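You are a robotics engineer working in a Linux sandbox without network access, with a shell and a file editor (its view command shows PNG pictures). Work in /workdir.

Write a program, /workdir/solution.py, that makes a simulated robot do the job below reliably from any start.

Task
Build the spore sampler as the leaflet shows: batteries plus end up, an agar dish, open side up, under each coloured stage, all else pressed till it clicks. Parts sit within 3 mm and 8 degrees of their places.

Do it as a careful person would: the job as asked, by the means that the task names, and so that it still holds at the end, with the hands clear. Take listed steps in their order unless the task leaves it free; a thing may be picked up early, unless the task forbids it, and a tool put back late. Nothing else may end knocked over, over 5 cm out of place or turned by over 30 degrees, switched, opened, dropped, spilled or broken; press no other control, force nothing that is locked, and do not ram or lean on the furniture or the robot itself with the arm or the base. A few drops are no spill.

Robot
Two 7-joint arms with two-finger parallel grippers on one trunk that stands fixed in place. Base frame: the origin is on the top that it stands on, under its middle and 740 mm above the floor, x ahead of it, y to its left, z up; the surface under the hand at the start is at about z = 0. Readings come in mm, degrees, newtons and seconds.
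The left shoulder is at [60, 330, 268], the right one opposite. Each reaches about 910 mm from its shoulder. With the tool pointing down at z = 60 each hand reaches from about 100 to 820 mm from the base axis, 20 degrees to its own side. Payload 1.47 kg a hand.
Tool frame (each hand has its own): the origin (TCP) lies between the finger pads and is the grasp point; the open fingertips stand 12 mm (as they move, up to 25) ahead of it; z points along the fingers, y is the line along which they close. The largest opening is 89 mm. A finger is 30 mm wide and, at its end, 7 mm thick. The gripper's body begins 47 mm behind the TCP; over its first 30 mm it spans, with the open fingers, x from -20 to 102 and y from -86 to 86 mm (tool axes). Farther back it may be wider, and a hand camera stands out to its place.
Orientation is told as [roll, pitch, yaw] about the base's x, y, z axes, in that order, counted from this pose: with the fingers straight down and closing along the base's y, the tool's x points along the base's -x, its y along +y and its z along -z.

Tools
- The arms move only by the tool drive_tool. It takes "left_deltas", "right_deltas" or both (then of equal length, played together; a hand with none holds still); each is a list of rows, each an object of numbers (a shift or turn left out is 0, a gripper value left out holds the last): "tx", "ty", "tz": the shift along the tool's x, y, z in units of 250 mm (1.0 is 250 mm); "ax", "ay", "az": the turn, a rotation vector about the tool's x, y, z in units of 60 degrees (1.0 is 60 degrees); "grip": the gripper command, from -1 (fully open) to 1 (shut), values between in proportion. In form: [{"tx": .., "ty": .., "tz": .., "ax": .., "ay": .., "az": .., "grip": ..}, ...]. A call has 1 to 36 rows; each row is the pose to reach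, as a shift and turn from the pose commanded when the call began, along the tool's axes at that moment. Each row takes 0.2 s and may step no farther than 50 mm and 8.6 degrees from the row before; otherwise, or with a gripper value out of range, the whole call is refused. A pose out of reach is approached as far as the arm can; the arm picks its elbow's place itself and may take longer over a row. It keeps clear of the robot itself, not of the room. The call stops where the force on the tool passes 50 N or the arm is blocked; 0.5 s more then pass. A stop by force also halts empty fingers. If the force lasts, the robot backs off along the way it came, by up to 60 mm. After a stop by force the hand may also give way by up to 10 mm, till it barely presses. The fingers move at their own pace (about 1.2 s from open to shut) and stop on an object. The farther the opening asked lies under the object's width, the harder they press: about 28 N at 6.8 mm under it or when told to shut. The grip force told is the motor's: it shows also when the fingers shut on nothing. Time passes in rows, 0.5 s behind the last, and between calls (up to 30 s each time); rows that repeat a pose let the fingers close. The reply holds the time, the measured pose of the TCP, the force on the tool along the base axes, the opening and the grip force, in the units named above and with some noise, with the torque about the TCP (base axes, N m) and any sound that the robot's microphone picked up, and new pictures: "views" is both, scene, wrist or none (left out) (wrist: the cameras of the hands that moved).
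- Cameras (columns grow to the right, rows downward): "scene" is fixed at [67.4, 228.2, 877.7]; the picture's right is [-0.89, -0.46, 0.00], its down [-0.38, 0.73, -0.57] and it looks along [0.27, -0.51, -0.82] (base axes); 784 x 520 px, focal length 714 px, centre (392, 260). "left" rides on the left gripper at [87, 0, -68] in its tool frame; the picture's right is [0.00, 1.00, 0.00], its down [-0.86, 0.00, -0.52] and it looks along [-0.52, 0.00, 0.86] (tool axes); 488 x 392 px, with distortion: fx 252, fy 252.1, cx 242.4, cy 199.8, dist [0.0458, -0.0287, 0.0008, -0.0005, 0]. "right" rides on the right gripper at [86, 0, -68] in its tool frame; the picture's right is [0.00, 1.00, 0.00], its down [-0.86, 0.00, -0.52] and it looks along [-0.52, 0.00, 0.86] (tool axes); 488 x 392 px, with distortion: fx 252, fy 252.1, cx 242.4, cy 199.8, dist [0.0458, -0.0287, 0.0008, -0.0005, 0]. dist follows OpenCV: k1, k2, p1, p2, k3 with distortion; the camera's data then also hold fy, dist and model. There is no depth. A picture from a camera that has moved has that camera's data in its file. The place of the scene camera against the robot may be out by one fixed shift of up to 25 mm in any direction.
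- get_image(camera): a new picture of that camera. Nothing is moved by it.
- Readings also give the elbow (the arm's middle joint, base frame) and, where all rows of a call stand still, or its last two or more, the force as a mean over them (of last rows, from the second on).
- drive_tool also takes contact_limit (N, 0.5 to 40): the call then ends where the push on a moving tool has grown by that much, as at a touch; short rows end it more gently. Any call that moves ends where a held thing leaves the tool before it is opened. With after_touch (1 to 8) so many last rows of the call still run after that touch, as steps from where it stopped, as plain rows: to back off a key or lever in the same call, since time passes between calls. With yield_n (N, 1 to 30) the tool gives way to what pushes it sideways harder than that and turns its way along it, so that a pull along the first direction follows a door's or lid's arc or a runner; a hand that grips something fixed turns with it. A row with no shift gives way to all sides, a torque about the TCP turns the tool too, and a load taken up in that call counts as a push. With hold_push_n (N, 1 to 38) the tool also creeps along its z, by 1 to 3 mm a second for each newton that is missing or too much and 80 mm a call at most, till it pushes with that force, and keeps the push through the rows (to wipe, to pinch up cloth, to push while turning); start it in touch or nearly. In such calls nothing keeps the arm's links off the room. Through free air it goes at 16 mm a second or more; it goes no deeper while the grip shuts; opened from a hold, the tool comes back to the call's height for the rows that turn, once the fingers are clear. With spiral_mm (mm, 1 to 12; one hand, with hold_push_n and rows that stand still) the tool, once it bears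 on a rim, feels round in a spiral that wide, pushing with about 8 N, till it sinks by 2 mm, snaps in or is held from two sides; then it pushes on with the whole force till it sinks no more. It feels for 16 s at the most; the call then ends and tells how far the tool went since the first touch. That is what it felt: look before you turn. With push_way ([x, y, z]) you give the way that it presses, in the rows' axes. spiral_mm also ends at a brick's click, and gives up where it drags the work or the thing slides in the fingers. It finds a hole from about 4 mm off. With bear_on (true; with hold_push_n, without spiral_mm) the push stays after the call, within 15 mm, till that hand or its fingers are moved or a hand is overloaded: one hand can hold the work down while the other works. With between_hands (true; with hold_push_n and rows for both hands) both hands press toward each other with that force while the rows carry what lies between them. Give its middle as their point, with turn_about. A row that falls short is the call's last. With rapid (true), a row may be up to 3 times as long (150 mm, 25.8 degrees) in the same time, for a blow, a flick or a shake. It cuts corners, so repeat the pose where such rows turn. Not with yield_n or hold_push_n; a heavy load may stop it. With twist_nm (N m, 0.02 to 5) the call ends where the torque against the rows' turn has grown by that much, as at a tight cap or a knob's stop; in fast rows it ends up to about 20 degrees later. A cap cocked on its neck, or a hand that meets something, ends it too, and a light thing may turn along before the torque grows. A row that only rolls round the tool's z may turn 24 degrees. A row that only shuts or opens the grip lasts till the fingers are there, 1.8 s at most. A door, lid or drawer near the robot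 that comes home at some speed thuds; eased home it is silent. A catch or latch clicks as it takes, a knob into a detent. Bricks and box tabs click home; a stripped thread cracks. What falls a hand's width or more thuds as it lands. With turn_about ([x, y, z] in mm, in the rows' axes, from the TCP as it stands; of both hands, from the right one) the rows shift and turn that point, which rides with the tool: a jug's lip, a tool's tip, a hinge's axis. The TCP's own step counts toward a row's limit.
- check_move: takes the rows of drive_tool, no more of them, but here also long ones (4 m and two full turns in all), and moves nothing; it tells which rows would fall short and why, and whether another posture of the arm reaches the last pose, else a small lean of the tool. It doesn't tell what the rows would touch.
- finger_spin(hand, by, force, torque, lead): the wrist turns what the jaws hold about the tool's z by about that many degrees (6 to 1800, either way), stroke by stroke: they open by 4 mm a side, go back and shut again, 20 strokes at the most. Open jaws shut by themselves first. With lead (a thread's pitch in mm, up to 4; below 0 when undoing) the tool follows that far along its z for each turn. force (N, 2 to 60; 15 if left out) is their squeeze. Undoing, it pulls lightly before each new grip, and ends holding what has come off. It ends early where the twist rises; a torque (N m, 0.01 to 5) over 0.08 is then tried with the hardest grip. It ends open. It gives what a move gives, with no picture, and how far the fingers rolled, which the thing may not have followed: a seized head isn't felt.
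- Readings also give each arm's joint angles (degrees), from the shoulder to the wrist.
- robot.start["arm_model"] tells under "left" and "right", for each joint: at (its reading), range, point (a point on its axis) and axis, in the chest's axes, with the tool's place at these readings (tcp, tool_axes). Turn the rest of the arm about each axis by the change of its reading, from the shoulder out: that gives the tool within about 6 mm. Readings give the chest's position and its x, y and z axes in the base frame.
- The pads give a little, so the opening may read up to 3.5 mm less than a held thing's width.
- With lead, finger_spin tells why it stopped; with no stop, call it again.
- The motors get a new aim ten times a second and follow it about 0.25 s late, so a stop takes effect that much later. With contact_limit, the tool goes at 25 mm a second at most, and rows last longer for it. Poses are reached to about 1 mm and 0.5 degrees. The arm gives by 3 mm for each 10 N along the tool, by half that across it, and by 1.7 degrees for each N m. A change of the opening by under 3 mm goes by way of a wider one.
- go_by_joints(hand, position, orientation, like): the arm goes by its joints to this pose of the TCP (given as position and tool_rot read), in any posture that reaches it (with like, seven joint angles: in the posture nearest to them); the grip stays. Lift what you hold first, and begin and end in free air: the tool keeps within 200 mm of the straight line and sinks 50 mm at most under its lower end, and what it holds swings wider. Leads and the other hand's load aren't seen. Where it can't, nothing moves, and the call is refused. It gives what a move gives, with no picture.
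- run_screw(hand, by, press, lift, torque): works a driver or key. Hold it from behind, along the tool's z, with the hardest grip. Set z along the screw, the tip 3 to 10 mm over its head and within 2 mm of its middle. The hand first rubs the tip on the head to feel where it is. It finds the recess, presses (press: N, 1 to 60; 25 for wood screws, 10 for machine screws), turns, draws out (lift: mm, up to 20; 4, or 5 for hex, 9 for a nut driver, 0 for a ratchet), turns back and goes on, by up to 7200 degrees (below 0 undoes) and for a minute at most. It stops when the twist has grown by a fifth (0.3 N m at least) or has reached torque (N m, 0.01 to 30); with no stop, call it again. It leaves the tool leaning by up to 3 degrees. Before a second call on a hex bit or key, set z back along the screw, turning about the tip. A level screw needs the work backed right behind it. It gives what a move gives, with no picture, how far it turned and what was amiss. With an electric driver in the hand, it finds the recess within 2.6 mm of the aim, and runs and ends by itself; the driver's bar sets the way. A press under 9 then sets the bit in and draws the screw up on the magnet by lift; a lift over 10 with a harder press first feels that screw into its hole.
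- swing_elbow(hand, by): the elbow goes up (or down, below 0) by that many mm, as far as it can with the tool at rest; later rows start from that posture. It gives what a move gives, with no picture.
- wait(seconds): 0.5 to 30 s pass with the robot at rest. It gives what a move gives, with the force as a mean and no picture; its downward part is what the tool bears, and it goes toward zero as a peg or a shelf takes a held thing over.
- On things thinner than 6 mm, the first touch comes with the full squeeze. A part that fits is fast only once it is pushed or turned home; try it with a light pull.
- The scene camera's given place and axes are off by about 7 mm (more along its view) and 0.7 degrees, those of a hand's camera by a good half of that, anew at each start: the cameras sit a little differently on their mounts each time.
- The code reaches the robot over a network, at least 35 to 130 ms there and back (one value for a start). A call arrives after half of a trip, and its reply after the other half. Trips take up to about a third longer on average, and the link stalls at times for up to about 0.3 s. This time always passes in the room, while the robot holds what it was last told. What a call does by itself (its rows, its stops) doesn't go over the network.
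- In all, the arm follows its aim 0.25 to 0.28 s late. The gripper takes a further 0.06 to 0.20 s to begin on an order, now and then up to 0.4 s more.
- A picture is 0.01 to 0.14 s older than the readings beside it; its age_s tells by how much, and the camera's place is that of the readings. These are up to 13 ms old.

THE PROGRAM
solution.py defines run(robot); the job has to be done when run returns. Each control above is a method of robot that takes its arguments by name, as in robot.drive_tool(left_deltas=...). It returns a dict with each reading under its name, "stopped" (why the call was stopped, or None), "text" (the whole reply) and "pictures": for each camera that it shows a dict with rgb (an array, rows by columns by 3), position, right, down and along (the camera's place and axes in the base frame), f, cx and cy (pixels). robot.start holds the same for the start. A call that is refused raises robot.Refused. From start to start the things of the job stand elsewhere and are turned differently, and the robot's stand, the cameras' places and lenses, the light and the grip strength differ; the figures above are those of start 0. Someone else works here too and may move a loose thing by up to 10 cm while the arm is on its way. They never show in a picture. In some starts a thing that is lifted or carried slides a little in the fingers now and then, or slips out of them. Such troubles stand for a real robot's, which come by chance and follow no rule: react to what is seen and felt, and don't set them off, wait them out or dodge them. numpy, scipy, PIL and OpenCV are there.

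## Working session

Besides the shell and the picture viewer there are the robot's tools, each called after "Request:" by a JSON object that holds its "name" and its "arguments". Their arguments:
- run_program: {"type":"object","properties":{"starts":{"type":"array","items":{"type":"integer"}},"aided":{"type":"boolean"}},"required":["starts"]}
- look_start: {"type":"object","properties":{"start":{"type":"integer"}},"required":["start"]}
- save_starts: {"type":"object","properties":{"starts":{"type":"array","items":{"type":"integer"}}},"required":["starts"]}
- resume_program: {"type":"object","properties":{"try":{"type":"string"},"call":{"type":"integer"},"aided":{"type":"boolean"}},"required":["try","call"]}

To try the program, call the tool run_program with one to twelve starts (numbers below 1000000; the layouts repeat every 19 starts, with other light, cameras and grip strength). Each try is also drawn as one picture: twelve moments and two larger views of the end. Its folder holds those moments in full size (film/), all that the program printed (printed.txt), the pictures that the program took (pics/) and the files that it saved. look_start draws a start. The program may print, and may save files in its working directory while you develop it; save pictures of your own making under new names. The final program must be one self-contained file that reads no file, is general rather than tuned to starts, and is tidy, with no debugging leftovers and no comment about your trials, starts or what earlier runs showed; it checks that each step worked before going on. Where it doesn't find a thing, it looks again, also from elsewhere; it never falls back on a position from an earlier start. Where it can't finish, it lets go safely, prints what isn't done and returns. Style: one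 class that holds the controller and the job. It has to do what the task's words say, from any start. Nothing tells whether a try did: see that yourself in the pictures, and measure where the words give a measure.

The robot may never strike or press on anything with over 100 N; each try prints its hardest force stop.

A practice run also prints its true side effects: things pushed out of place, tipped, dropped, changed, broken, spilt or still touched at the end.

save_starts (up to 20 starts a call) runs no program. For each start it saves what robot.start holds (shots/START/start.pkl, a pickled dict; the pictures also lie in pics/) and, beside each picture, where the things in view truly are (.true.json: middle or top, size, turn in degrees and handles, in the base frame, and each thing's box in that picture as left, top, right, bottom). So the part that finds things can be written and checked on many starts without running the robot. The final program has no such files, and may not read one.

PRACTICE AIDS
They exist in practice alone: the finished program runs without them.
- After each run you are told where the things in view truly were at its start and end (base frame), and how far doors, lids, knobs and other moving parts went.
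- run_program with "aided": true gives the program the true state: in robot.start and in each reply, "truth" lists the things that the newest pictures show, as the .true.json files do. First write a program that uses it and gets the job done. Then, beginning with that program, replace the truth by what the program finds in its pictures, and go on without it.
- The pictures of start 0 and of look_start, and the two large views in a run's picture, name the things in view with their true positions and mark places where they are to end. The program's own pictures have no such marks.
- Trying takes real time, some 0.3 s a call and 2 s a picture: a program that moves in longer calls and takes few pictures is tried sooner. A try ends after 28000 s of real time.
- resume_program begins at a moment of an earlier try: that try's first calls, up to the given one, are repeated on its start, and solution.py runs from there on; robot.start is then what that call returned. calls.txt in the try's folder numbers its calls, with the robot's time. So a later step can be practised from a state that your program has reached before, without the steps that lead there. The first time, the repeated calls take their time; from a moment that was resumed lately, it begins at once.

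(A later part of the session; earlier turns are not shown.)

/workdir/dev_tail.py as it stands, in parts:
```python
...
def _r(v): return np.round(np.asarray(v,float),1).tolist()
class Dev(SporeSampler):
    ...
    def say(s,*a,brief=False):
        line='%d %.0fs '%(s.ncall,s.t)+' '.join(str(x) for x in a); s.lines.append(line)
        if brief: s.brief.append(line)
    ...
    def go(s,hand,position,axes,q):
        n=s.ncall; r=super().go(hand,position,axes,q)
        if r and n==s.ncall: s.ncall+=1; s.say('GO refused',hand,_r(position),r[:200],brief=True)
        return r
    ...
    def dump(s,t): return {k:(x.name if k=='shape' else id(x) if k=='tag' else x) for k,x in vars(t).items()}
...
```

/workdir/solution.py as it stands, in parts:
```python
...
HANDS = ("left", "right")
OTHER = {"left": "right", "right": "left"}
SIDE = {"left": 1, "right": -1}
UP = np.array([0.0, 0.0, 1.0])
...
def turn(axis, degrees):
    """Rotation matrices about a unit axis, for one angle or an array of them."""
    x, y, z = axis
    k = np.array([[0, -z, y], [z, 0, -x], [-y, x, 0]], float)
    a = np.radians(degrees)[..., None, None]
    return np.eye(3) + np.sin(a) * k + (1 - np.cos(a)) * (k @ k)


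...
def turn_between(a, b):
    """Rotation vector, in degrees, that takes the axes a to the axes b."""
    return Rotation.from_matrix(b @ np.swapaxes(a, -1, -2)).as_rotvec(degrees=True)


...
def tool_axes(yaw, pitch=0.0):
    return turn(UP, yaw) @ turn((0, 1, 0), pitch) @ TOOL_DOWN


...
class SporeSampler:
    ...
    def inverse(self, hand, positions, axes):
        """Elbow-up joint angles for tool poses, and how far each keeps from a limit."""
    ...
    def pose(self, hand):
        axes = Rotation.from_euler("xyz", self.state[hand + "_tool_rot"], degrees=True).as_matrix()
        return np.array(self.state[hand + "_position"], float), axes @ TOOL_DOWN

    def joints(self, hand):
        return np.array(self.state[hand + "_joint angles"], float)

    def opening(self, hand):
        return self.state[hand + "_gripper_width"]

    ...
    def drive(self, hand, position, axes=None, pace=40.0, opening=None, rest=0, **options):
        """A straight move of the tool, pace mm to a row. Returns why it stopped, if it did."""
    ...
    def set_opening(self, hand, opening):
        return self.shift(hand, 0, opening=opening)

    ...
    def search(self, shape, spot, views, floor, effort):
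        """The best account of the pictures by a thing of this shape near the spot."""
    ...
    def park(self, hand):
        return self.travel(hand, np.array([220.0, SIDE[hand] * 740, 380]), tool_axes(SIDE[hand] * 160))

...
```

Request:
{"name": "run_program", "arguments": {"starts": [38,39,40,41,42,43,44,45,46,47,48,49], "aided": true}}

```text
start 38: the program ran to its end; ended at 1059 s after 816 calls; force stops 0; side effects: none; picture: runs/014_start38/film.png
truly, at the start (base frame, mm): sampler base middle [415.0, -246.0, 35.0], turned 105.0 degrees; agar dish middle [304.0, -667.0, 8.0], turned -94.0 degrees; agar dish middle [277.0, -560.0, 17.0], turned -68.0 degrees; agar dish middle [271.0, -448.0, 17.0], turned 136.0 degrees; agar dish middle [134.0, -471.0, 8.0], turned 177.0 degrees; agar dish middle [421.0, -553.0, 17.0], turned 146.0 degrees; sampler battery middle [422.0, -484.0, 34.0], turned 113.0 degrees; sampler battery middle [201.0, -633.0, 25.0], turned 164.0 degrees; purple jet stage middle [207.0, -122.0, 23.0], turned 20.0 degrees; blue jet stage middle [563.0, 0.0, 14.0], turned -13.0 degrees; green jet stage middle [483.0, -85.0, 23.0], turned -90.0 degrees; yellow jet stage middle [378.0, 5.0, 23.0], turned -90.0 degrees; red jet stage middle [294.0, -77.0, 23.0], turned 59.0 degrees; inlet cone middle [276.0, -213.0, 29.0], turned -127.0 degrees; dust cap middle [446.0, -415.0, 17.0], turned 3.0 degrees; flow meter middle [205.0, -41.0, 47.0], turned -154.0 degrees
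truly, at the end (base frame, mm): sampler base middle [415.0, -246.0, 35.0], turned 105.0 degrees; purple jet stage middle [416.0, -251.0, 69.0], turned 36.0 degrees; blue jet stage middle [416.0, -251.0, 91.0], turned -28.0 degrees; green jet stage middle [417.0, -251.0, 113.0], turned -106.0 degrees; yellow jet stage middle [417.0, -251.0, 135.0], turned -119.0 degrees; red jet stage middle [417.0, -251.0, 157.0], turned 29.0 degrees; inlet cone middle [417.0, -251.0, 186.0], turned -142.0 degrees; dust cap middle [417.0, -251.0, 203.0], turned 33.0 degrees; flow meter middle [434.0, -317.0, 80.0], turned 11.0 degrees; battery cover middle [398.0, -182.0, 66.0], turned -75.0 degrees; red long-sleeved top middle [450.0, -698.0, 28.0]
The spore sampler is built.
110 208s seek [170.2, -387.7, 16.5] {'cover': 1}
118 219s   found [35, 38] battery cover [172.0, -387.8, 6.3] tilt 7.5 like 0.67 match 0.71  cpu 3
121 236s travel False left [658.1, 242.6, 271.5] -> [175.7, -379.8, 119.0] cpu 0.0
123 240s GO refused left [175.7, -379.8, 119.0] it found no way there; nothing moved
123 240s travel False left [658.1, 242.6, 271.5] -> [175.7, -379.8, 119.0] cpu 0.0
135 255s seek [169.8, -387.2, 16.8] {'cover': 1}
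145 271s   found [41, 44] battery cover [172.0, -387.7, 6.5] tilt 7.3 like 0.67 match 0.71  cpu 2
159 296s   held v47 battery cover [397.3, -178.1, 133.3] tilt 6.5 like 0.65 match 0.66  change [3.8, 0.4, -0.8] 6.6 deg
173 312s   lower battery cover Fals
t 1059 calls 815 pics 137 cpu 128

start 39: the program ran to its end; ended at 1011 s after 763 calls; force stops 0; side effects: none; picture: runs/014_start39/film.png
truly, at the start (base frame, mm): sampler base middle [393.0, -130.0, 35.0], turned -90.0 degrees; agar dish middle [484.0, -94.0, 17.0], turned 66.0 degrees; agar dish middle [490.0, -202.0, 17.0], turned -60.0 degrees; agar dish middle [341.0, -273.0, 17.0], turned -177.0 degrees; agar dish middle [269.0, -496.0, 8.0], turned -80.0 degrees; agar dish middle [175.0, -333.0, 13.0], turned 9.0 degrees; sampler battery middle [447.0, -374.0, 34.0], turned 104.0 degrees; sampler battery middle [311.0, -34.0, 34.0], turned -147.0 degrees; purple jet stage middle [181.0, -135.0, 21.0], turned -151.0 degrees; blue jet stage middle [473.0, 146.0, 23.0], turned -52.0 degrees; green jet stage middle [471.0, 20.0, 23.0], turned -154.0 degrees; yellow jet stage middle [361.0, 118.0, 23.0], turned -167.0 degrees; red jet stage middle [248.0, 114.0, 23.0], turned 8.0 degrees; inlet cone middle [197.0, -15.0, 29.0], turned -91.0 degrees; dust cap middle [367.0, 49.0, 17.0], turned -176.0 degrees; flow meter middle [373.0, -366.0, 47.0], turned -59.0 degrees
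truly, at the end (base frame, mm): sampler base middle [393.0, -130.0, 35.0], turned -90.0 degrees; purple jet stage middle [393.0, -125.0, 69.0], turned -109.0 degrees; blue jet stage middle [393.0, -125.0, 91.0], turned -82.0 degrees; green jet stage middle [393.0, -125.0, 113.0], turned -169.0 degrees; yellow jet stage middle [393.0, -125.0, 135.0], turned 177.0 degrees; red jet stage middle [393.0, -125.0, 157.0], turned -23.0 degrees; inlet cone middle [393.0, -125.0, 186.0], turned -120.0 degrees; dust cap middle [393.0, -125.0, 202.0], turned 165.0 degrees; flow meter middle [393.0, -56.0, 80.0], turned -13.0 degrees; battery cover middle [393.0, -196.0, 66.0], turned 90.0 degrees
The spore sampler is built.
116 214s seek [180.0, -419.7, 17.8] {'cover': 1}
124 224s   found [36, 39] battery cover [182.2, -420.3, 8.1] tilt 12.1 like 0.75 match 0.80  cpu 5
185 304s seek [181.1, -135.4, 20.1] {'purple': 1}
193 315s   found [49, 52] purple stage [184.9, -135.2, 7.5] tilt 17.6 like 0.67 match 0.74 ERR[-0.2, -0.3, -0.6] tilt17 cpu 1
250 383s   held v59 agar dish [389.7, -123.7, 157.0] tilt 0.0 like 0.60 match 0.73 ERR[-0.3, 0.3, 0.5] tilt0 change [3.1, 0.1, 0.0
335 479s seek [471.2, 19.8, 22.2] {'green': 1}
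343 491s   found [73, 76] green stage [470.1, 20.0, 9.0] tilt 0.0 like 0.74 match 0.84 ERR[-0.9, 0.0, -0.5] tilt0 cpu 2
375 528s seek [174.9, -333.1, 12.6] {'dish': 1}
385 544s   found [81, 84] agar
t 1011 calls 761 pics 124 cpu 134

start 40: the program ran to its end; ended at 890 s after 702 calls; force stops 0; side effects: none; picture: runs/014_start40/film.png
truly, at the start (base frame, mm): sampler base middle [393.0, -80.0, 35.0], turned -90.0 degrees; agar dish middle [493.0, -213.0, 17.0], turned -157.0 degrees; agar dish middle [494.0, -305.0, 17.0], turned 31.0 degrees; agar dish middle [157.0, -78.0, 8.0], turned -65.0 degrees; agar dish middle [302.0, -75.0, 17.0], turned 19.0 degrees; agar dish middle [127.0, -252.0, 8.0], turned -121.0 degrees; sampler battery middle [334.0, -339.0, 34.0], turned 29.0 degrees; sampler battery middle [418.0, -253.0, 34.0], turned -40.0 degrees; purple jet stage middle [364.0, 116.0, 23.0], turned 136.0 degrees; blue jet stage middle [468.0, 205.0, 23.0], turned -90.0 degrees; green jet stage middle [483.0, 115.0, 23.0], turned -90.0 degrees; yellow jet stage middle [253.0, -8.0, 23.0], turned 178.0 degrees; red jet stage middle [212.0, 194.0, 23.0], turned -116.0 degrees; inlet cone middle [177.0, 110.0, 27.0], turned -84.0 degrees; dust cap middle [479.0, -34.0, 17.0], turned -66.0 degrees; flow meter middle [475.0, -112.0, 47.0], turned -107.0 degrees
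truly, at the end (base frame, mm): sampler base middle [393.0, -80.0, 35.0], turned -90.0 degrees; purple jet stage middle [393.0, -75.0, 69.0], turned 150.0 degrees; blue jet stage middle [393.0, -75.0, 91.0], turned -118.0 degrees; green jet stage middle [393.0, -75.0, 113.0], turned -120.0 degrees; yellow jet stage middle [393.0, -75.0, 135.0], turned 147.0 degrees; red jet stage middle [393.0, -75.0, 157.0], turned -146.0 degrees; inlet cone middle [393.0, -75.0, 186.0], turned -142.0 degrees; dust cap middle [393.0, -75.0, 202.0], turned -67.0 degrees; flow meter middle [393.0, -6.0, 80.0], turned -4.0 degrees; battery cover middle [393.0, -146.0, 66.0], turned -90.0 degrees
The spore sampler is built.
138 236s   lower battery cover False from [0.7, -0.1, 10.5] to [0.7, 0.3, 4.6] F [3.2, 0.1, 0.1] un 0
139 238s   EV pop | None w 42.6
141 239s   held v40 battery cover [392.5, -146.0, 131.7] tilt 0.4 like 0.70 match 0.65  change [-0.5, -0.1, 3.7] 0.5 deg
155 255s   lower battery cover False from [-0.8, -0.5, 11.3] to [-1.2, -0.8, 5.9] F [-0.3, -0.1, 0.9] un 1
171 275s   lower battery cover False from [-0.1, 0.3, 10.6] to [0.4, 0.1, 5.6] F [-0.9, 0.0, 3.6] un 1
438 593s travel False left [583.5, 249.7, 267.1] -> [128.3, -251.6, 114.0] cpu 0.0
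440 597s GO refused left [128.5, -252.3, 140.0] it found no way there; nothing moved
440 597s travel False left [583.5, 249.7, 267.1] -> [128.5, -252.3,
t 890 calls 701 pics 107 cpu 95

start 41: the program ran to its end; ended at 652 s after 465 calls; force stops 0; side effects: sp dish2 is still touched; picture: runs/014_start41/film.png
truly, at the start (base frame, mm): sampler base middle [393.0, 20.0, 35.0], turned -90.0 degrees; agar dish middle [296.0, -174.0, 17.0], turned 6.0 degrees; agar dish middle [288.0, -111.0, 17.0], turned 89.0 degrees; agar dish middle [165.0, -244.0, 8.0], turned -160.0 degrees; agar dish middle [243.0, -237.0, 17.0], turned -44.0 degrees; agar dish middle [129.0, 63.0, 8.0], turned 178.0 degrees; sampler battery middle [504.0, 98.0, 34.0], turned 168.0 degrees; sampler battery middle [381.0, -150.0, 34.0], turned -109.0 degrees; purple jet stage middle [402.0, 195.0, 23.0], turned -18.0 degrees; blue jet stage middle [272.0, 173.0, 23.0], turned 24.0 degrees; green jet stage middle [483.0, 215.0, 23.0], turned -90.0 degrees; yellow jet stage middle [172.0, 187.0, 19.0], turned -68.0 degrees; red jet stage middle [391.0, 304.0, 23.0], turned 159.0 degrees; inlet cone middle [552.0, 307.0, 25.0], turned 163.0 degrees; dust cap middle [241.0, -30.0, 17.0], turned -121.0 degrees; flow meter middle [295.0, 39.0, 47.0], turned -15.0 degrees
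truly, at the end (base frame, mm): sampler base middle [393.0, 20.0, 35.0], turned -90.0 degrees; agar dish middle [164.0, -246.0, 91.0], turned -161.0 degrees; inlet cone middle [552.0, 307.0, 25.0], turned 163.0 degrees; dust cap middle [241.0, -30.0, 17.0], turned -121.0 degrees; red long-sleeved top middle [450.0, -398.0, 28.0]; spore sampler parts board middle [358.0, 20.0, 13.0], turned -90.0 degrees
Not fitted: agar dish, red stage, inlet cone, dust cap, flow meter.
114 207s seek [181.6, -137.6, 18.4] {'cover': 1}
122 220s   found [36, 39] battery cover [183.4, -137.4, 8.5] tilt 10.7 like 0.75 match 0.92  cpu 3
280 409s   gone [62] flow meter [294.9, 38.5, 9.0] tilt 0.0 like 0.62 match 0.79 ERR[-0.1, -0.5, -0.6] tilt0
280 409s seek [294.9, 38.5, 46.4] {'meter': 1}
288 420s   found [63, 66] flow meter [295.2, 38.4, 9.0] tilt 0.0 like 0.54 match 0.79 ERR[0.2, -0.6, -0.6] tilt0 cpu 2
374 525s seek [172.3, 186.3, 18.4] {'yellow': 1}
382 537s   found [81, 84] yellow stage [176.5, 186.5, 7.0] tilt 18.8 like 0.68 match 0.71 ERR[0.1, -0.6, 0.8] tilt13 cpu 1
386 549s travel False right [560.2, -303.2, 262.2] -> [168.2, 186.3, 111.3] cpu 0.1
388 551s GO refused r
t 652 calls 463 pics 91 cpu 94

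start 42: the program ran to its end; ended at 587 s after 160 calls; force stops 0; side effects: none; picture: runs/014_start42/film.png
truly, at the start (base frame, mm): sampler base middle [393.0, 20.0, 35.0], turned -90.0 degrees; agar dish middle [543.0, -246.0, 12.0], turned -145.0 degrees; agar dish middle [370.0, -273.0, 17.0], turned 179.0 degrees; agar dish middle [373.0, -118.0, 17.0], turned -4.0 degrees; agar dish middle [225.0, -41.0, 17.0], turned -163.0 degrees; agar dish middle [302.0, -18.0, 17.0], turned 169.0 degrees; sampler battery middle [217.0, -194.0, 34.0], turned -13.0 degrees; sampler battery middle [189.0, -322.0, 13.0], turned 179.0 degrees; purple jet stage middle [385.0, 193.0, 23.0], turned -135.0 degrees; blue jet stage middle [468.0, 305.0, 23.0], turned -90.0 degrees; green jet stage middle [483.0, 215.0, 23.0], turned -90.0 degrees; yellow jet stage middle [378.0, 305.0, 23.0], turned -90.0 degrees; red jet stage middle [143.0, 153.0, 14.0], turned 98.0 degrees; inlet cone middle [242.0, 84.0, 29.0], turned -14.0 degrees; dust cap middle [248.0, -103.0, 17.0], turned -92.0 degrees; flow meter middle [325.0, -246.0, 47.0], turned 57.0 degrees
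truly, at the end (base frame, mm): sampler base middle [393.0, 20.0, 35.0], turned -90.0 degrees; agar dish middle [543.0, -246.0, 12.0], turned -145.0 degrees; agar dish middle [370.0, -273.0, 17.0], turned 179.0 degrees; agar dish middle [373.0, -118.0, 17.0], turned -4.0 degrees; agar dish middle [225.0, -41.0, 17.0], turned -163.0 degrees; agar dish middle [302.0, -18.0, 17.0], turned 169.0 degrees; sampler battery middle [409.0, -46.0, 46.0], turned 1.0 degrees; sampler battery middle [189.0, -322.0, 13.0], turned 179.0 degrees; purple jet stage middle [385.0, 193.0, 23.0], turned -135.0 degrees; blue jet stage middle [468.0, 305.0, 23.0], turned -90.0 degrees; green jet stage middle [483.0, 215.0, 23.0], turned -90.0 degrees; yellow jet stage middle [378.0, 305.0, 23.0], turned -90.0 degrees; red jet stage middle [143.0, 153.0, 14.0], turned 98.0 degrees; inlet cone middle [242.0, 84.0, 29.0], turned -14.0 degrees; dust cap middle [248.0, -103.0, 17.0], turned -92.0 degrees; flow meter middle [325.0, -246.0, 47.0], turned 57.0 degrees
Not fitted: battery, battery cover, agar dish, purple stage, agar dish, blue stage, agar dish, green stage, agar dish, yellow stage, agar dish, red stage, inlet cone, dust cap, flow meter.
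66 144s   gone [27] flow meter [323.9, -246.0, 9.0] tilt 0.0 like 0.43 match 0.91 ERR[-1.1, 0.0, -0.6] tilt0
66 144s seek [323.9, -246.0, 46.4] {'meter': 1}
77 160s   found [28, 31] flow meter [324.2, -246.1, 9.0] tilt 0.0 like 0.54 match 0.86 ERR[-0.8, -0.1, -0.6] tilt0 cpu 1
101 205s seek [188.3, -321.8, 12.6] {'battery': 1}
111 222s   found [37, 40] battery [188.7, -296.7, 12.5] tilt 91.5 like 0.53 match 0.73 ERR[-0.6, 0.4, -1.2] tilt90 cpu 6
111 222s plan battery [188.7, -296.7, 12.5] tilt 91 None cpu 3.8
114 240s GO refused right [188.2, -337.3, 300.0] it found no way there; nothing moved
114 240s travel False right [220.1, -304.3, 300.0] -> [188.2, -337.3, 111.1] cpu 0.1
114 240s plan 
t 587 calls 157 pics 49 cpu 481

start 43: the program ran to its end; ended at 831 s after 515 calls; force stops 0; side effects: none; picture: runs/014_start43/film.png
truly, at the start (base frame, mm): sampler base middle [394.0, -87.0, 35.0], turned -166.0 degrees; agar dish middle [328.0, 25.0, 17.0], turned -32.0 degrees; agar dish middle [374.0, -238.0, 17.0], turned -36.0 degrees; agar dish middle [385.0, -307.0, 17.0], turned 129.0 degrees; agar dish middle [302.0, -363.0, 12.0], turned -171.0 degrees; agar dish middle [173.0, -257.0, 12.0], turned 146.0 degrees; sampler battery middle [313.0, -251.0, 34.0], turned 178.0 degrees; sampler battery middle [571.0, -301.0, 13.0], turned -99.0 degrees; purple jet stage middle [417.0, 81.0, 23.0], turned 40.0 degrees; blue jet stage middle [505.0, 246.0, 23.0], turned 85.0 degrees; green jet stage middle [483.0, 165.0, 23.0], turned -90.0 degrees; yellow jet stage middle [383.0, 174.0, 23.0], turned -33.0 degrees; red jet stage middle [178.0, 55.0, 20.0], turned -159.0 degrees; inlet cone middle [218.0, 156.0, 29.0], turned -109.0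 degrees; dust cap middle [215.0, -186.0, 17.0], turned 45.0 degrees; flow meter middle [307.0, 96.0, 47.0], turned -144.0 degrees
truly, at the end (base frame, mm): sampler base middle [394.0, -87.0, 35.0], turned -166.0 degrees; agar dish middle [302.0, -363.0, 12.0], turned -171.0 degrees; agar dish middle [172.0, -257.0, 12.0], turned 146.0 degrees; purple jet stage middle [399.0, -86.0, 69.0], turned 25.0 degrees; blue jet stage middle [399.0, -86.0, 91.0], turned 38.0 degrees; green jet stage middle [399.0, -86.0, 113.0], turned -106.0 degrees; yellow jet stage middle [383.0, 174.0, 23.0], turned -33.0 degrees; red jet stage middle [178.0, 55.0, 20.0], turned -160.0 degrees; inlet cone middle [218.0, 156.0, 29.0], turned -109.0 degrees; dust cap middle [215.0, -186.0, 17.0], turned 45.0 degrees; flow meter middle [307.0, 96.0, 47.0], turned -144.0 degrees; battery cover middle [330.0, -103.0, 66.0], turned -166.0 degrees
Not fitted: agar dish, yellow stage, agar dish, red stage, inlet cone, dust cap, flow meter.
83 174s seek [570.9, -301.9, 12.9] {'battery': 1}
93 192s   found [31, 34] battery [546.5, -298.4, 13.3] tilt 92.0 like 0.54 match 0.76 ERR[0.1, -1.0, -0.6] tilt90 cpu 4
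93 192s plan battery [546.5, -298.4, 13.3] tilt 92 None cpu 4.1
93 192s plan battery [546.5, -298.4, 13.3] tilt 92 None cpu 4.1
93 192s plan battery [477.4, -300.6, 21.9] tilt 90 None cpu 4.4
120 255s seek [502.3, -300.6, 21.9] {'battery': 1}
129 268s   found [39, 42] battery [477.4, -301.4, 21.8] tilt 90.1 like 0.57 match 0.86 ERR[-0.7, -0.3, -0.3] tilt90 cpu 11
129 268s plan battery [477.4, -301.4, 21.8] tilt 90 None cpu 4.1
180 363s seek [155.3, -32.3, 15.1] {'cover': 1}
188 374s   found [52, 55] battery cover [319.1, -10
t 831 calls 514 pics 123 cpu 192

start 44: the program ran to its end; ended at 510 s after 275 calls; force stops 0; side effects: none; picture: runs/014_start44/film.png
truly, at the start (base frame, mm): sampler base middle [393.0, -130.0, 35.0], turned -90.0 degrees; agar dish middle [296.0, -406.0, 17.0], turned -113.0 degrees; agar dish middle [418.0, -413.0, 17.0], turned -26.0 degrees; agar dish middle [485.0, -182.0, 17.0], turned -149.0 degrees; agar dish middle [225.0, -342.0, 17.0], turned 172.0 degrees; agar dish middle [123.0, -79.0, 8.0], turned -96.0 degrees; sampler battery middle [303.0, -139.0, 34.0], turned 102.0 degrees; sampler battery middle [258.0, 6.0, 34.0], turned 144.0 degrees; purple jet stage middle [280.0, -202.0, 23.0], turned 75.0 degrees; blue jet stage middle [536.0, 156.0, 21.0], turned -172.0 degrees; green jet stage middle [487.0, 28.0, 23.0], turned -176.0 degrees; yellow jet stage middle [197.0, 117.0, 23.0], turned -97.0 degrees; red jet stage middle [366.0, 26.0, 23.0], turned -27.0 degrees; inlet cone middle [165.0, -210.0, 25.0], turned 104.0 degrees; dust cap middle [381.0, 94.0, 17.0], turned 164.0 degrees; flow meter middle [304.0, -298.0, 47.0], turned 136.0 degrees
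truly, at the end (base frame, mm): sampler base middle [393.0, -130.0, 35.0], turned -90.0 degrees; agar dish middle [296.0, -406.0, 17.0], turned -113.0 degrees; agar dish middle [418.0, -413.0, 17.0], turned -26.0 degrees; agar dish middle [485.0, -182.0, 17.0], turned -149.0 degrees; agar dish middle [225.0, -342.0, 17.0], turned 172.0 degrees; agar dish middle [123.0, -79.0, 8.0], turned -96.0 degrees; sampler battery middle [409.0, -197.0, 46.0], turned 110.0 degrees; sampler battery middle [376.0, -196.0, 46.0], turned 145.0 degrees; purple jet stage middle [280.0, -202.0, 23.0], turned 75.0 degrees; blue jet stage middle [536.0, 156.0, 21.0], turned -172.0 degrees; green jet stage middle [487.0, 28.0, 23.0], turned -176.0 degrees; yellow jet stage middle [197.0, 117.0, 23.0], turned -97.0 degrees; red jet stage middle [366.0, 26.0, 23.0], turned -27.0 degrees; inlet cone middle [164.0, -210.0, 25.0], turned 104.0 degrees; dust cap middle [381.0, 94.0, 17.0], turned 164.0 degrees; flow meter middle [304.0, -298.0, 47.0], turned 136.0 degrees
Not fitted: battery cover, agar dish, purple stage, agar dish, blue stage, agar dish, green stage, agar dish, yellow stage, agar dish, red stage, inlet cone, dust cap, flow meter.
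71 149s   EV None | stopped in row 1 (left hand): the held thing left the tool; the commanded pose is now the measured one w 0.0
72 151s seek [302.9, -135.1, 88.8] {'battery': 1}
80 164s   found [28, 31] battery [302.6, -139.4, 9.0] tilt 0.0 like 0.39 match 0.75 ERR[0.6, 0.6, -0.1] tilt0 cpu 30
137 264s seek [179.6, -447.5, 15.5] {'cover': 1}
147 280s   found [42, 45] battery cover [181.9, -446.7, 5.2] tilt 9.2 like 0.72 match 0.85  cpu 3
150 297s travel False left [683.5, 255.0, 341.9] -> [180.1, -436.9, 117.6] cpu 0.1
152 304s travel False left [569.8, -164.5, 285.5] -> [180.1, -436.9, 117.6] cpu 0.1
158 318s   gone [46] flow meter [303.9, -297.2, 9.0] tilt 0.0 like 0.33 match 0.66 ERR[-0.
t 510 calls 273 pics 91 cpu 156

start 45: the program ran to its end; ended at 874 s after 649 calls; force stops 0; side effects: none; picture: runs/014_start45/film.png
truly, at the start (base frame, mm): sampler base middle [393.0, 120.0, 35.0], turned -90.0 degrees; agar dish middle [576.0, -167.0, 8.0], turned -117.0 degrees; agar dish middle [481.0, -142.0, 17.0], turned -78.0 degrees; agar dish middle [103.0, -56.0, 8.0], turned -136.0 degrees; agar dish middle [289.0, -307.0, 8.0], turned 122.0 degrees; agar dish middle [146.0, -148.0, 8.0], turned -167.0 degrees; sampler battery middle [408.0, -42.0, 34.0], turned 159.0 degrees; sampler battery middle [413.0, -166.0, 34.0], turned 67.0 degrees; purple jet stage middle [226.0, 365.0, 23.0], turned 11.0 degrees; blue jet stage middle [492.0, 403.0, 23.0], turned 22.0 degrees; green jet stage middle [483.0, 315.0, 23.0], turned -90.0 degrees; yellow jet stage middle [381.0, 361.0, 23.0], turned 109.0 degrees; red jet stage middle [303.0, 355.0, 23.0], turned -90.0 degrees; inlet cone middle [269.0, 192.0, 29.0], turned 89.0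 degrees; dust cap middle [353.0, 283.0, 17.0], turned -67.0 degrees; flow meter middle [306.0, 65.0, 47.0], turned 140.0 degrees
truly, at the end (base frame, mm): sampler base middle [393.0, 120.0, 35.0], turned -90.0 degrees; purple jet stage middle [393.0, 125.0, 69.0], turned -18.0 degrees; blue jet stage middle [393.0, 125.0, 91.0], turned -23.0 degrees; green jet stage middle [393.0, 125.0, 113.0], turned -121.0 degrees; yellow jet stage middle [393.0, 125.0, 135.0], turned 79.0 degrees; red jet stage middle [393.0, 125.0, 157.0], turned -120.0 degrees; inlet cone middle [393.0, 125.0, 185.0], turned 75.0 degrees; dust cap middle [393.0, 125.0, 201.0], turned -80.0 degrees; flow meter middle [393.0, 194.0, 80.0], turned 109.0 degrees; battery cover middle [393.0, 54.0, 66.0], turned 90.0 degrees; yellow t-shirt middle [356.0, 545.0, 29.0]
The spore sampler is built.
117 213s seek [162.8, 98.6, 16.2] {'cover': 1}
125 226s   found [36, 39] battery cover [164.5, 98.8, 6.3] tilt 8.4 like 0.75 match 0.81 ERR[-0.1, -0.2, -0.3] tilt8 cpu 3
143 258s   held v42 battery cover [391.7, 53.1, 132.6] tilt 2.5 like 0.65 match 0.73 ERR[-1.8, -0.8, -1.8] tilt0 change [-1.3, 1.0
192 315s GO refused right [225.7, 364.6, 114.6] it found no way there; nothing moved
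192 315s travel False right [393.2, 125.6, 145.3] -> [225.7, 364.6, 114.6] cpu 0.0
194 318s GO refused right [225.7, 364.6, 114.6] it found no way there; nothing moved
194 318s travel False right [393.2, 125.6, 145.3] -> [225.7, 364.6, 114.6] cpu 0.0
535 752s   held v95 dust cap [394.0, 121.9, 270.2] tilt 2.6 lik
t 874 calls 649 pics 101 cpu 81

start 46: the program ran to its end; ended at 735 s after 486 calls; force stops 0; side effects: none; picture: runs/014_start46/film.png
truly, at the start (base frame, mm): sampler base middle [393.0, -280.0, 35.0], turned -90.0 degrees; agar dish middle [486.0, -278.0, 17.0], turned 42.0 degrees; agar dish middle [478.0, -352.0, 17.0], turned 170.0 degrees; agar dish middle [202.0, -336.0, 17.0], turned 163.0 degrees; agar dish middle [292.0, -393.0, 17.0], turned -113.0 degrees; agar dish middle [180.0, -222.0, 14.0], turned -97.0 degrees; sampler battery middle [111.0, -453.0, 25.0], turned -163.0 degrees; sampler battery middle [413.0, -544.0, 34.0], turned -106.0 degrees; purple jet stage middle [403.0, -97.0, 23.0], turned 9.0 degrees; blue jet stage middle [588.0, -15.0, 14.0], turned 164.0 degrees; green jet stage middle [432.0, -11.0, 23.0], turned -89.0 degrees; yellow jet stage middle [233.0, -38.0, 23.0], turned 33.0 degrees; red jet stage middle [319.0, -70.0, 23.0], turned -5.0 degrees; inlet cone middle [196.0, -133.0, 29.0], turned -65.0 degrees; dust cap middle [300.0, -167.0, 17.0], turned 8.0 degrees; flow meter middle [309.0, -251.0, 47.0], turned 140.0 degrees
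truly, at the end (base frame, mm): sampler base middle [393.0, -280.0, 35.0], turned -90.0 degrees; agar dish middle [394.0, -275.0, 63.0], turned 43.0 degrees; agar dish middle [393.0, -275.0, 85.0], turned -175.0 degrees; agar dish middle [394.0, -275.0, 107.0], turned -83.0 degrees; agar dish middle [179.0, -222.0, 14.0], turned -97.0 degrees; purple jet stage middle [393.0, -275.0, 69.0], turned 10.0 degrees; blue jet stage middle [393.0, -275.0, 91.0], turned 148.0 degrees; green jet stage middle [394.0, -275.0, 113.0], turned -119.0 degrees; yellow jet stage middle [394.0, -275.0, 135.0], turned -11.0 degrees; red jet stage middle [319.0, -70.0, 23.0], turned -5.0 degrees; inlet cone middle [196.0, -133.0, 29.0], turned -65.0 degrees; dust cap middle [300.0, -167.0, 17.0], turned 8.0 degrees; flow meter middle [309.0, -251.0, 47.0], turned 140.0 degrees; battery cover middle [393.0, -346.0, 66.0], turned -89.0 degrees; red long-sleeved top middle [450.0, -698.0, 28.0]
Not fitted: agar dish, red stage, inlet cone, dust cap, flow meter.
189 323s   held v46 purple stage [392.5, -275.1, 132.3] tilt 0.8 like 0.48 match 0.48 ERR[-0.3, 0.0, -2.2] tilt0 change [-2.3, 0.2
333 516s travel False left [635.6, 273.2, 282.8] -> [203.8, -334.6, 123.0] cpu 0.1
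335 519s GO refused left [203.3, -334.1, 140.0] it found no way there; nothing moved
335 519s travel False left [635.6, 273.2, 282.8] -> [203.3, -334.1, 123.0] cpu 0.0
337 523s GO refused left [202.6, -333.9, 140.0] it found no way there; nothing moved
337 523s travel False left [635.6, 273.2, 282.8] -> [202.6, -333.9, 123.0] cpu 0.0
339 526s GO refused left [204.0, -335.2, 140.0] it found no way there; nothing moved
339 526s travel False left [635.6, 273.2, 282.8] -> [204.0, -335.
t 735 calls 484 pics 79 cpu 127

start 47: the program ran to its end; ended at 810 s after 566 calls; force stops 0; side effects: none; picture: runs/014_start47/film.png
truly, at the start (base frame, mm): sampler base middle [365.0, -103.0, 35.0], turned 88.0 degrees; agar dish middle [301.0, -247.0, 17.0], turned 31.0 degrees; agar dish middle [471.0, -104.0, 17.0], turned 161.0 degrees; agar dish middle [235.0, -232.0, 17.0], turned 105.0 degrees; agar dish middle [451.0, -316.0, 17.0], turned 95.0 degrees; agar dish middle [148.0, -247.0, 8.0], turned -127.0 degrees; sampler battery middle [398.0, -266.0, 34.0], turned -70.0 degrees; sampler battery middle [104.0, -111.0, 25.0], turned -163.0 degrees; purple jet stage middle [470.0, 8.0, 23.0], turned 107.0 degrees; blue jet stage middle [468.0, 205.0, 23.0], turned -90.0 degrees; green jet stage middle [176.0, 140.0, 20.0], turned 174.0 degrees; yellow jet stage middle [388.0, 195.0, 23.0], turned -73.0 degrees; red jet stage middle [303.0, 155.0, 23.0], turned -90.0 degrees; inlet cone middle [316.0, 62.0, 29.0], turned -10.0 degrees; dust cap middle [219.0, -93.0, 17.0], turned -3.0 degrees; flow meter middle [454.0, 84.0, 47.0], turned 147.0 degrees
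truly, at the end (base frame, mm): sampler base middle [365.0, -103.0, 35.0], turned 88.0 degrees; agar dish middle [148.0, -247.0, 8.0], turned -127.0 degrees; purple jet stage middle [365.0, -108.0, 69.0], turned 105.0 degrees; blue jet stage middle [365.0, -108.0, 91.0], turned -122.0 degrees; green jet stage middle [365.0, -108.0, 113.0], turned 113.0 degrees; yellow jet stage middle [365.0, -108.0, 135.0], turned -90.0 degrees; red jet stage middle [303.0, 155.0, 23.0], turned -90.0 degrees; inlet cone middle [316.0, 62.0, 29.0], turned -10.0 degrees; dust cap middle [219.0, -93.0, 17.0], turned -3.0 degrees; flow meter middle [454.0, 84.0, 47.0], turned 147.0 degrees; battery cover middle [367.0, -37.0, 66.0], turned 89.0 degrees
Not fitted: agar dish, red stage, inlet cone, dust cap, flow meter.
116 216s seek [260.4, -145.5, 19.6] {'cover': 1}
125 231s   found [38, 41] battery cover [237.1, -178.9, 9.0] tilt 0.0 like 0.77 match 0.87  cpu 4
140 258s   held v45 battery cover [367.1, -35.0, 63.7] tilt 5.1 like 0.67 match 0.62  change [-1.6, -0.1, 1.4] 5.1 deg
149 269s   lower battery cover False from [0.2, -0.1, 11.3] to [0.2, -0.0, 5.2] F [-0.9, 0.1, 2.8] un 1
165 290s   lower battery cover False from [-0.3, -0.2, 11.1] to [-0.5, 0.1, 5.5] F [-0.1, 0.4, -0.6] un 1
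180 309s   lower battery cover False from [0.2, -0.2, 11.0] to [0.3, -0.6, 5.7] F [0.0, -0.5, 0.2] un 1
238 369s   home battery cover False calls 42 6.6/0 6.7/1 6.4/-0 6.4/2 6.3/5 6.3/5 6.2/8 6.2/10 8.1/0 6.3/0 7.7/0 6.3/-0 
t 810 calls 565 pics 104 cpu 116

start 48: the program ran to its end; ended at 786 s after 590 calls; force stops 0; side effects: none; picture: runs/014_start48/film.png
truly, at the start (base frame, mm): sampler base middle [393.0, -180.0, 35.0], turned -90.0 degrees; agar dish middle [344.0, -550.0, 8.0], turned -88.0 degrees; agar dish middle [459.0, -366.0, 17.0], turned -94.0 degrees; agar dish middle [225.0, -376.0, 17.0], turned -141.0 degrees; agar dish middle [492.0, -272.0, 17.0], turned 163.0 degrees; agar dish middle [106.0, -459.0, 8.0], turned -35.0 degrees; sampler battery middle [281.0, -315.0, 34.0], turned -178.0 degrees; sampler battery middle [394.0, -460.0, 34.0], turned 18.0 degrees; purple jet stage middle [397.0, -12.0, 23.0], turned -126.0 degrees; blue jet stage middle [468.0, 105.0, 23.0], turned -90.0 degrees; green jet stage middle [260.0, -114.0, 23.0], turned 112.0 degrees; yellow jet stage middle [378.0, 105.0, 23.0], turned -90.0 degrees; red jet stage middle [158.0, -160.0, 14.0], turned -67.0 degrees; inlet cone middle [175.0, 45.0, 26.0], turned -131.0 degrees; dust cap middle [191.0, -230.0, 17.0], turned 69.0 degrees; flow meter middle [155.0, -27.0, 38.0], turned -58.0 degrees
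truly, at the end (base frame, mm): sampler base middle [393.0, -180.0, 35.0], turned -90.0 degrees; purple jet stage middle [393.0, -175.0, 69.0], turned -140.0 degrees; blue jet stage middle [393.0, -175.0, 91.0], turned -121.0 degrees; green jet stage middle [393.0, -175.0, 113.0], turned 128.0 degrees; yellow jet stage middle [393.0, -175.0, 135.0], turned -119.0 degrees; red jet stage middle [393.0, -175.0, 157.0], turned -37.0 degrees; inlet cone middle [393.0, -175.0, 185.0], turned 161.0 degrees; dust cap middle [191.0, -230.0, 17.0], turned 69.0 degrees; flow meter middle [155.0, -27.0, 38.0], turned -58.0 degrees; battery cover middle [393.0, -246.0, 66.0], turned 90.0 degrees; red long-sleeved top middle [450.0, -598.0, 28.0]
Not fitted: dust cap, flow meter.
266 398s travel False left [664.0, 279.2, 332.5] -> [225.7, -375.4, 123.0] cpu 0.1
268 401s GO refused left [225.0, -375.0, 220.0] it found no way there; nothing moved
268 401s travel False left [664.0, 279.2, 332.5] -> [225.0, -375.0, 123.0] cpu 0.1
270 404s GO refused left [224.3, -375.0, 220.0] it found no way there; nothing moved
270 404s travel False left [664.0, 279.2, 332.5] -> [224.3, -375.0, 123.0] cpu 0.1
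273 409s GO refused left [223.7, -375.4, 123.0] it found no way there; nothing moved
273 409s travel False left [150.5, -59.8, 123.0] -> [223.7, -375.4, 123.0] cpu 0.2
274 412s travel False left [150.5, -59.8, 123.0] -> [223.7, -375.4, 123.0] cpu 0.7
409 577s   held v78 agar dish 
t 786 calls 588 pics 99 cpu 126

start 49: the program ran to its end; ended at 756 s after 517 calls; force stops 0; side effects: none; picture: runs/014_start49/film.png
truly, at the start (base frame, mm): sampler base middle [393.0, -80.0, 35.0], turned -90.0 degrees; agar dish middle [491.0, -165.0, 17.0], turned 43.0 degrees; agar dish middle [195.0, -208.0, 17.0], turned -54.0 degrees; agar dish middle [387.0, -335.0, 17.0], turned -43.0 degrees; agar dish middle [173.0, -281.0, 12.0], turned -45.0 degrees; agar dish middle [297.0, -98.0, 17.0], turned -71.0 degrees; sampler battery middle [148.0, -43.0, 25.0], turned -125.0 degrees; sampler battery middle [572.0, -340.0, 25.0], turned -10.0 degrees; purple jet stage middle [378.0, 81.0, 23.0], turned -49.0 degrees; blue jet stage middle [468.0, 205.0, 23.0], turned -90.0 degrees; green jet stage middle [544.0, 182.0, 19.0], turned -101.0 degrees; yellow jet stage middle [390.0, 201.0, 23.0], turned 23.0 degrees; red jet stage middle [283.0, 129.0, 23.0], turned -13.0 degrees; inlet cone middle [179.0, 164.0, 27.0], turned -62.0 degrees; dust cap middle [299.0, -225.0, 17.0], turned 144.0 degrees; flow meter middle [203.0, -19.0, 47.0], turned -10.0 degrees
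truly, at the end (base frame, mm): sampler base middle [393.0, -80.0, 35.0], turned -90.0 degrees; agar dish middle [172.0, -281.0, 12.0], turned -45.0 degrees; purple jet stage middle [393.0, -75.0, 69.0], turned -66.0 degrees; blue jet stage middle [393.0, -75.0, 91.0], turned -106.0 degrees; green jet stage middle [393.0, -75.0, 113.0], turned -133.0 degrees; yellow jet stage middle [393.0, -75.0, 135.0], turned 9.0 degrees; red jet stage middle [283.0, 129.0, 23.0], turned -13.0 degrees; dust cap middle [299.0, -225.0, 17.0], turned 144.0 degrees; flow meter middle [203.0, -19.0, 47.0], turned -10.0 degrees; battery cover middle [393.0, -146.0, 66.0], turned -90.0 degrees
Not fitted: agar dish, red stage, inlet cone, dust cap, flow meter.
118 217s seek [265.5, -435.0, 15.7] {'cover': 1}
126 227s   found [36, 39] battery cover [265.3, -433.7, 4.9] tilt 6.1 like 0.72 match 0.88  cpu 2
131 237s seek [265.2, -434.9, 15.4] {'cover': 1}
140 249s   found [42, 45] battery cover [191.9, -470.1, 0.0] tilt 0.0 like 0.71 match 0.87  cpu 4
152 271s   EV thud | stopped (right hand): the held thing left the tool; the commanded pose is now the measured one w 0.1
152 271s travel False right [395.0, -218.8, 173.5] -> [394.2, -146.5, 166.7] cpu 0.1
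153 272s seek [393.6, -218.6, 141.8] {'cover': 1}
161 284s   found [48, 51] battery cover [254.1, -424.0, 6.4] tilt 13.6 like 0.47 match 0.65  cpu 3
161 284s seek [253.9, -426.5, 16.7] {'cover': 1}
1
t 756 calls 516 pics 106 cpu 141
```

```bash
cd /workdir
cat > ev.sh <<'EOF'
#!/bin/sh
# ev.sh run [from to]: notable events only
awk -v a=${2:-0} -v b=${3:-99999} '$1>=a && $1<=b' /workdir/runs/$1/log.txt | grep -E "seek \[|found|gone|False|None cpu|refused|EV|FAILED|ABORT|plan|follow" | grep -v "force on the tool changed\|EV snap | None\|GO refused" | sed 's/, / /g; s/  */ /g; s/ cpu [0-9.]*//; s/battery cover/cover/; s/\.[0-9] / /g; s/\.[0-9]\]/]/g; s/stopped.*held thing left.*w/LEFT TOOL w/' | cut -c1-125
EOF
chmod +x ev.sh; ./ev.sh 014_start41 374; echo; ./ev.sh 014_start42 111 | head -20; echo; ./ev.sh 014_start43 440 | head -30
```

```text
374 525s seek [172 186 18] {'yellow': 1}
382 537s found [81 84] yellow stage [176 186 7] tilt 18 like 0.68 match 0.71 ERR[0 -0 0] tilt13
382 537s plan yellow stage [176 186 7] tilt 19 right cost 6 lean 0 w 56 open 68 seat True
386 549s travel False right [560 -303 262] -> [168 186 111]
386 549s plan yellow stage [176 186 7] tilt 19 right cost 5 lean 0 w 56 open 68 seat True
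388 551s travel False right [560 -303 262] -> [168 186 111]
388 551s plan yellow stage [176 186 7] tilt 19 right cost 5 lean 0 w 56 open 68 seat True
390 553s travel False right [560 -303 262] -> [168 186 111]
390 553s plan yellow stage [176 186 7] tilt 19 right cost 5 lean 0 w 56 open 68 seat True
426 595s plan agar dish [164 -244 0] tilt 0 left cost 8 lean 0 w 39 open 51 seat True
430 607s travel False left [589 277 256] -> [164 -244 111]
430 607s plan agar dish [164 -244 0] tilt 0 left cost 7 lean 0 w 39 open 51 seat True
432 609s travel False left [589 277 256] -> [164 -244 111]
432 609s plan agar dish [164 -244 0] tilt 0 left cost 14 lean 30 w 39 open 51 seat True
434 613s travel False left [589 277 256] -> [167 -243 115]
434 613s plan agar dish [164 -244 0] tilt 0 left cost 14 lean 30 w 39 open 51 seat True
436 618s travel False left [589 277 256] -> [167 -244 115]
436 618s plan agar dish [164 -244 0] tilt 0 left cost 14 lean 30 w 39 open 51 seat True
438 622s travel False left [589 277 256] -> [167 -246 115]
438 622s plan agar dish [164 -244 0] tilt 0 left cost 15 lean 30 w 39 open 51 seat True
440 626s travel False left [589 277 256] -> [167 -246 115]
440 626s plan agar dish [164 -244 0] tilt 0 left cost 15 lean 30 w 39 open 51 seat True
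452 642s travel False left [166 -246 118] -> [395 26 258]
453 643s travel False left [166 -246 118] -> [396 25 258]
454 644s travel False left [166 -246 118] -> [394 27 258]
455 645s travel False left [166 -246 118] -> [396 23 258]
456 646s travel False left [166 -246 118] -> [240 -250 124]
457 646s travel False left [166 -246 118] -> [240 -220 124]
458 647s travel False left [166 -246 118] -> [239 -189 124]
459 648s travel False left [166 -246 118] -> [270 -250 124]
460 649s travel False left [166 -246 118] -> [270 -220 124]
461 650s travel False left [166 -246 118] -> [240 -160 124]
461 650s FAILED dish
462 652s travel False left [166 -246 118] -> [220 740 380]

111 222s found [37 40] battery [188 -296 12] tilt 91 like 0.53 match 0.73 ERR[-0 0 -1] tilt90
111 222s plan battery [188 -296 12] tilt 91 None
111 222s plan battery [188 -296 12] tilt 91 right cost 24 lean 45 w 26 open 38 seat False
114 240s travel False right [220 -304 300] -> [188 -337 111]
114 240s plan battery [188 -296 12] tilt 91 None
114 240s plan battery [188 -296 12] tilt 91 None
114 240s plan battery [188 -296 12] tilt 91 left cost 21 lean 88 w 26 open 33 seat False
114 240s plan battery [237 -220 21] tilt 90 None
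114 240s plan battery [237 -220 21] tilt 90 None
114 240s plan battery [188 -296 12] tilt 91 left cost 23 lean 88 w 26 open 33 seat False
114 240s plan battery [237 -220 21] tilt 90 None
114 240s plan battery [237 -220 21] tilt 90 right cost 22 lean 45 w 26 open 38 seat False
117 280s travel False left [637 273 314] -> [193 -325 111]
117 280s plan battery [188 -296 12] tilt 91 None
117 280s plan battery [188 -296 12] tilt 91 None
117 280s plan battery [188 -296 12] tilt 91 left cost 21 lean 88 w 26 open 33 seat False
117 280s plan battery [237 -220 21] tilt 90 None
117 280s plan battery [237 -220 21] tilt 90 None
117 280s plan battery [188 -296 12] tilt 91 left cost 21 lean 88 w 26 open 33 seat False
117 280s plan battery [237 -220 21] tilt 90 None

444 724s plan green stage [482 163 9] tilt 0 right cost 3 lean 0 w 56 open 68 seat True
479 767s seek [172 -257 13] {'dish': 1}
487 778s found [119 122] agar dish [172 -258 4] tilt 10 like 0.69 match 0.81 ERR[-0 -1 0] tilt16
487 778s plan agar dish [172 -258 4] tilt 10 left cost 10 lean 0 w 39 open 51 seat True
491 792s travel False left [597 286 258] -> [167 -256 115]
491 792s plan agar dish [172 -258 4] tilt 10 left cost 8 lean 0 w 39 open 51 seat True
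493 796s travel False left [597 286 258] -> [167 -256 115]
493 796s plan agar dish [172 -258 4] tilt 10 left cost 8 lean 0 w 39 open 51 seat True
495 798s travel False left [597 286 258] -> [167 -256 115]
495 798s plan agar dish [172 -258 4] tilt 10 left cost 10 lean 0 w 39 open 51 seat True
497 800s travel False left [597 286 258] -> [167 -256 115]
497 800s plan agar dish [172 -258 4] tilt 10 left cost 10 lean 0 w 39 open 51 seat True
500 804s travel False left [597 286 260] -> [167 -256 115]
500 804s plan agar dish [172 -258 4] tilt 10 left cost 10 lean 15 w 39 open 51 seat True
502 807s travel False left [597 286 260] -> [168 -257 118]
502 807s plan agar dish [172 -258 4] tilt 10 left cost 13 lean 30 w 39 open 51 seat True
504 811s travel False left [597 286 260] -> [169 -257 120]
504 811s plan agar dish [172 -258 4] tilt 10 left cost 13 lean 30 w 39 open 51 seat True
506 815s travel False left [597 286 260] -> [169 -255 120]
506 815s plan agar dish [172 -258 4] tilt 10 left cost 14 lean 15 w 39 open 51 seat True
508 819s travel False left [597 286 260] -> [166 -255 118]
508 819s plan agar dish [172 -258 4] tilt 10 left cost 14 lean 30 w 39 open 51 seat True
510 823s travel False left [597 286 260] -> [170 -256 120]
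510 823s plan agar dish [172 -258 4] tilt 10 left cost 14 lean 30 w 39 open 51 seat True
512 827s travel False left [597 286 260] -> [169 -255 120]
512 827s FAILED dish
```

```bash
cd /workdir; cat > exp2_tail.py <<'EOF'

import re
class Exp(Dev):
    def rows(s,hand,ps,As):
        start,frame=s.aim[hand]
        return [dict(zip(("tx","ty","tz","ax","ay","az"),np.r_[(p-start)@frame/250,turn_between(frame,a)@frame/60].tolist())) for p,a in zip(ps,As)]
    def gg(s,hand,p,a):
        p=np.array(p,float); q,l=s.inverse(hand,p,a); r=s.go(hand,p,a,q[0]); return r
    def probe(s,hand,col,phi,z,a,r0=260,r1=70):
        d=turn(UP,phi)[:,0]; c=np.array([60,SIDE[col]*330.,z])
        t=s.robot.check_move(**{hand+'_deltas':s.rows(hand,[c+d*r0,c+d*r1],[a,a])})['text']
        m=re.search(r'\(row (\d): ([^;]*); short by ([\d.]+) mm and ([\d.]+)',t)
        s.data.append((hand,col,phi,z,a,s.joints(col),s.opening(hand),t))
        if not m: return ' ok '
        return '%s%s%d'%('!' if m[1]=='1' else '',{'the arm would meet the other arm':'o',"the arm would meet the robot's body":'b'}.get(m[2],'?'),r1+float(m[3]))+('~%.0f'%float(m[4]) if float(m[4])>3 else '')
    def build(s):
        s.data=[]
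        for h in HANDS: s.drive(h,np.r_[s.pose(h)[0][:2],360])
        for h in HANDS: s.park(h)
        for hand in HANDS:
            col=OTHER[hand]; sg=SIDE[hand]; s.active=hand; s.set_opening(hand,50)
            for pk in ((220,740),(-40,760),(400,620)):
                s.gg(col,(pk[0],SIDE[col]*pk[1],380),tool_axes(SIDE[col]*160)); s.say(hand,'park',pk,_r(s.joints(col)))
                for yaw in (0,180) if pk[0]==220 else (0,):
                    # yaw 0: camera toward -x ; 180: camera toward +x
                    a=tool_axes(-sg*(60 if yaw==0 else 180)); s.gg(hand,(300,-sg*120,200),a)
                    for z in (40,120,200,280):
                        s.say('  yaw',yaw,'z',z,[s.probe(hand,col,sg*phi,z,a) for phi in (-30,-10,10,30,50,70)])
            s.park(col)
            for w in (88,30):
                s.set_opening(hand,w)
                for yaw in (180,135,90):
                    a=tool_axes(yaw*sg,0); s.gg(hand,(330,sg*330,200),a)
                    s.say('  own w',w,'yaw',yaw,[s.probe(hand,hand,0,z,a) for z in (120,200,280)])
            s.park(hand)
def run(robot):
    s=Exp(robot)
    try: s.build()
    except BaseException: s.say(traceback.format_exc()[-900:],brief=True)
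    pickle.dump(s.data,open('data.pkl','wb'))
    open('log.txt','w').write('\n'.join(s.lines)+'\n'); print(s.brief[-1:])
EOF
cat src/*.py dev_tail.py exp2_tail.py > solution.py; python3 -m py_compile solution.py
```

```text
(no output)
```

Request:
{"name": "run_program", "arguments": {"starts": [4], "aided": true}}

```text
start 4: the program ran to its end; ended at 115 s after 270 calls; force stops 0; side effects: none; picture: runs/015_start4/film.png
truly, at the start (base frame, mm): sampler base middle [393.0, 20.0, 35.0], turned -90.0 degrees; agar dish middle [543.0, -246.0, 12.0], turned -145.0 degrees; agar dish middle [370.0, -273.0, 17.0], turned 179.0 degrees; agar dish middle [373.0, -118.0, 17.0], turned -4.0 degrees; agar dish middle [225.0, -41.0, 17.0], turned -163.0 degrees; agar dish middle [302.0, -18.0, 17.0], turned 169.0 degrees; sampler battery middle [217.0, -194.0, 34.0], turned -13.0 degrees; sampler battery middle [189.0, -322.0, 13.0], turned 179.0 degrees; purple jet stage middle [385.0, 193.0, 23.0], turned -135.0 degrees; blue jet stage middle [468.0, 305.0, 23.0], turned -90.0 degrees; green jet stage middle [483.0, 215.0, 23.0], turned -90.0 degrees; yellow jet stage middle [378.0, 305.0, 23.0], turned -90.0 degrees; red jet stage middle [143.0, 153.0, 14.0], turned 98.0 degrees; inlet cone middle [242.0, 84.0, 29.0], turned -14.0 degrees; dust cap middle [248.0, -103.0, 17.0], turned -92.0 degrees; flow meter middle [325.0, -246.0, 47.0], turned 57.0 degrees
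truly, at the end (base frame, mm): sampler base middle [393.0, 20.0, 35.0], turned -90.0 degrees; agar dish middle [543.0, -246.0, 12.0], turned -145.0 degrees; agar dish middle [370.0, -273.0, 17.0], turned 179.0 degrees; agar dish middle [373.0, -118.0, 17.0], turned -4.0 degrees; agar dish middle [225.0, -41.0, 17.0], turned -163.0 degrees; agar dish middle [302.0, -18.0, 17.0], turned 169.0 degrees; sampler battery middle [217.0, -194.0, 34.0], turned -13.0 degrees; sampler battery middle [189.0, -322.0, 13.0], turned 179.0 degrees; purple jet stage middle [385.0, 193.0, 23.0], turned -135.0 degrees; blue jet stage middle [468.0, 305.0, 23.0], turned -90.0 degrees; green jet stage middle [483.0, 215.0, 23.0], turned -90.0 degrees; yellow jet stage middle [378.0, 305.0, 23.0], turned -90.0 degrees; red jet stage middle [143.0, 153.0, 14.0], turned 98.0 degrees; inlet cone middle [242.0, 84.0, 29.0], turned -14.0 degrees; dust cap middle [248.0, -103.0, 17.0], turned -92.0 degrees; flow meter middle [325.0, -246.0, 47.0], turned 57.0 degrees
[]
```

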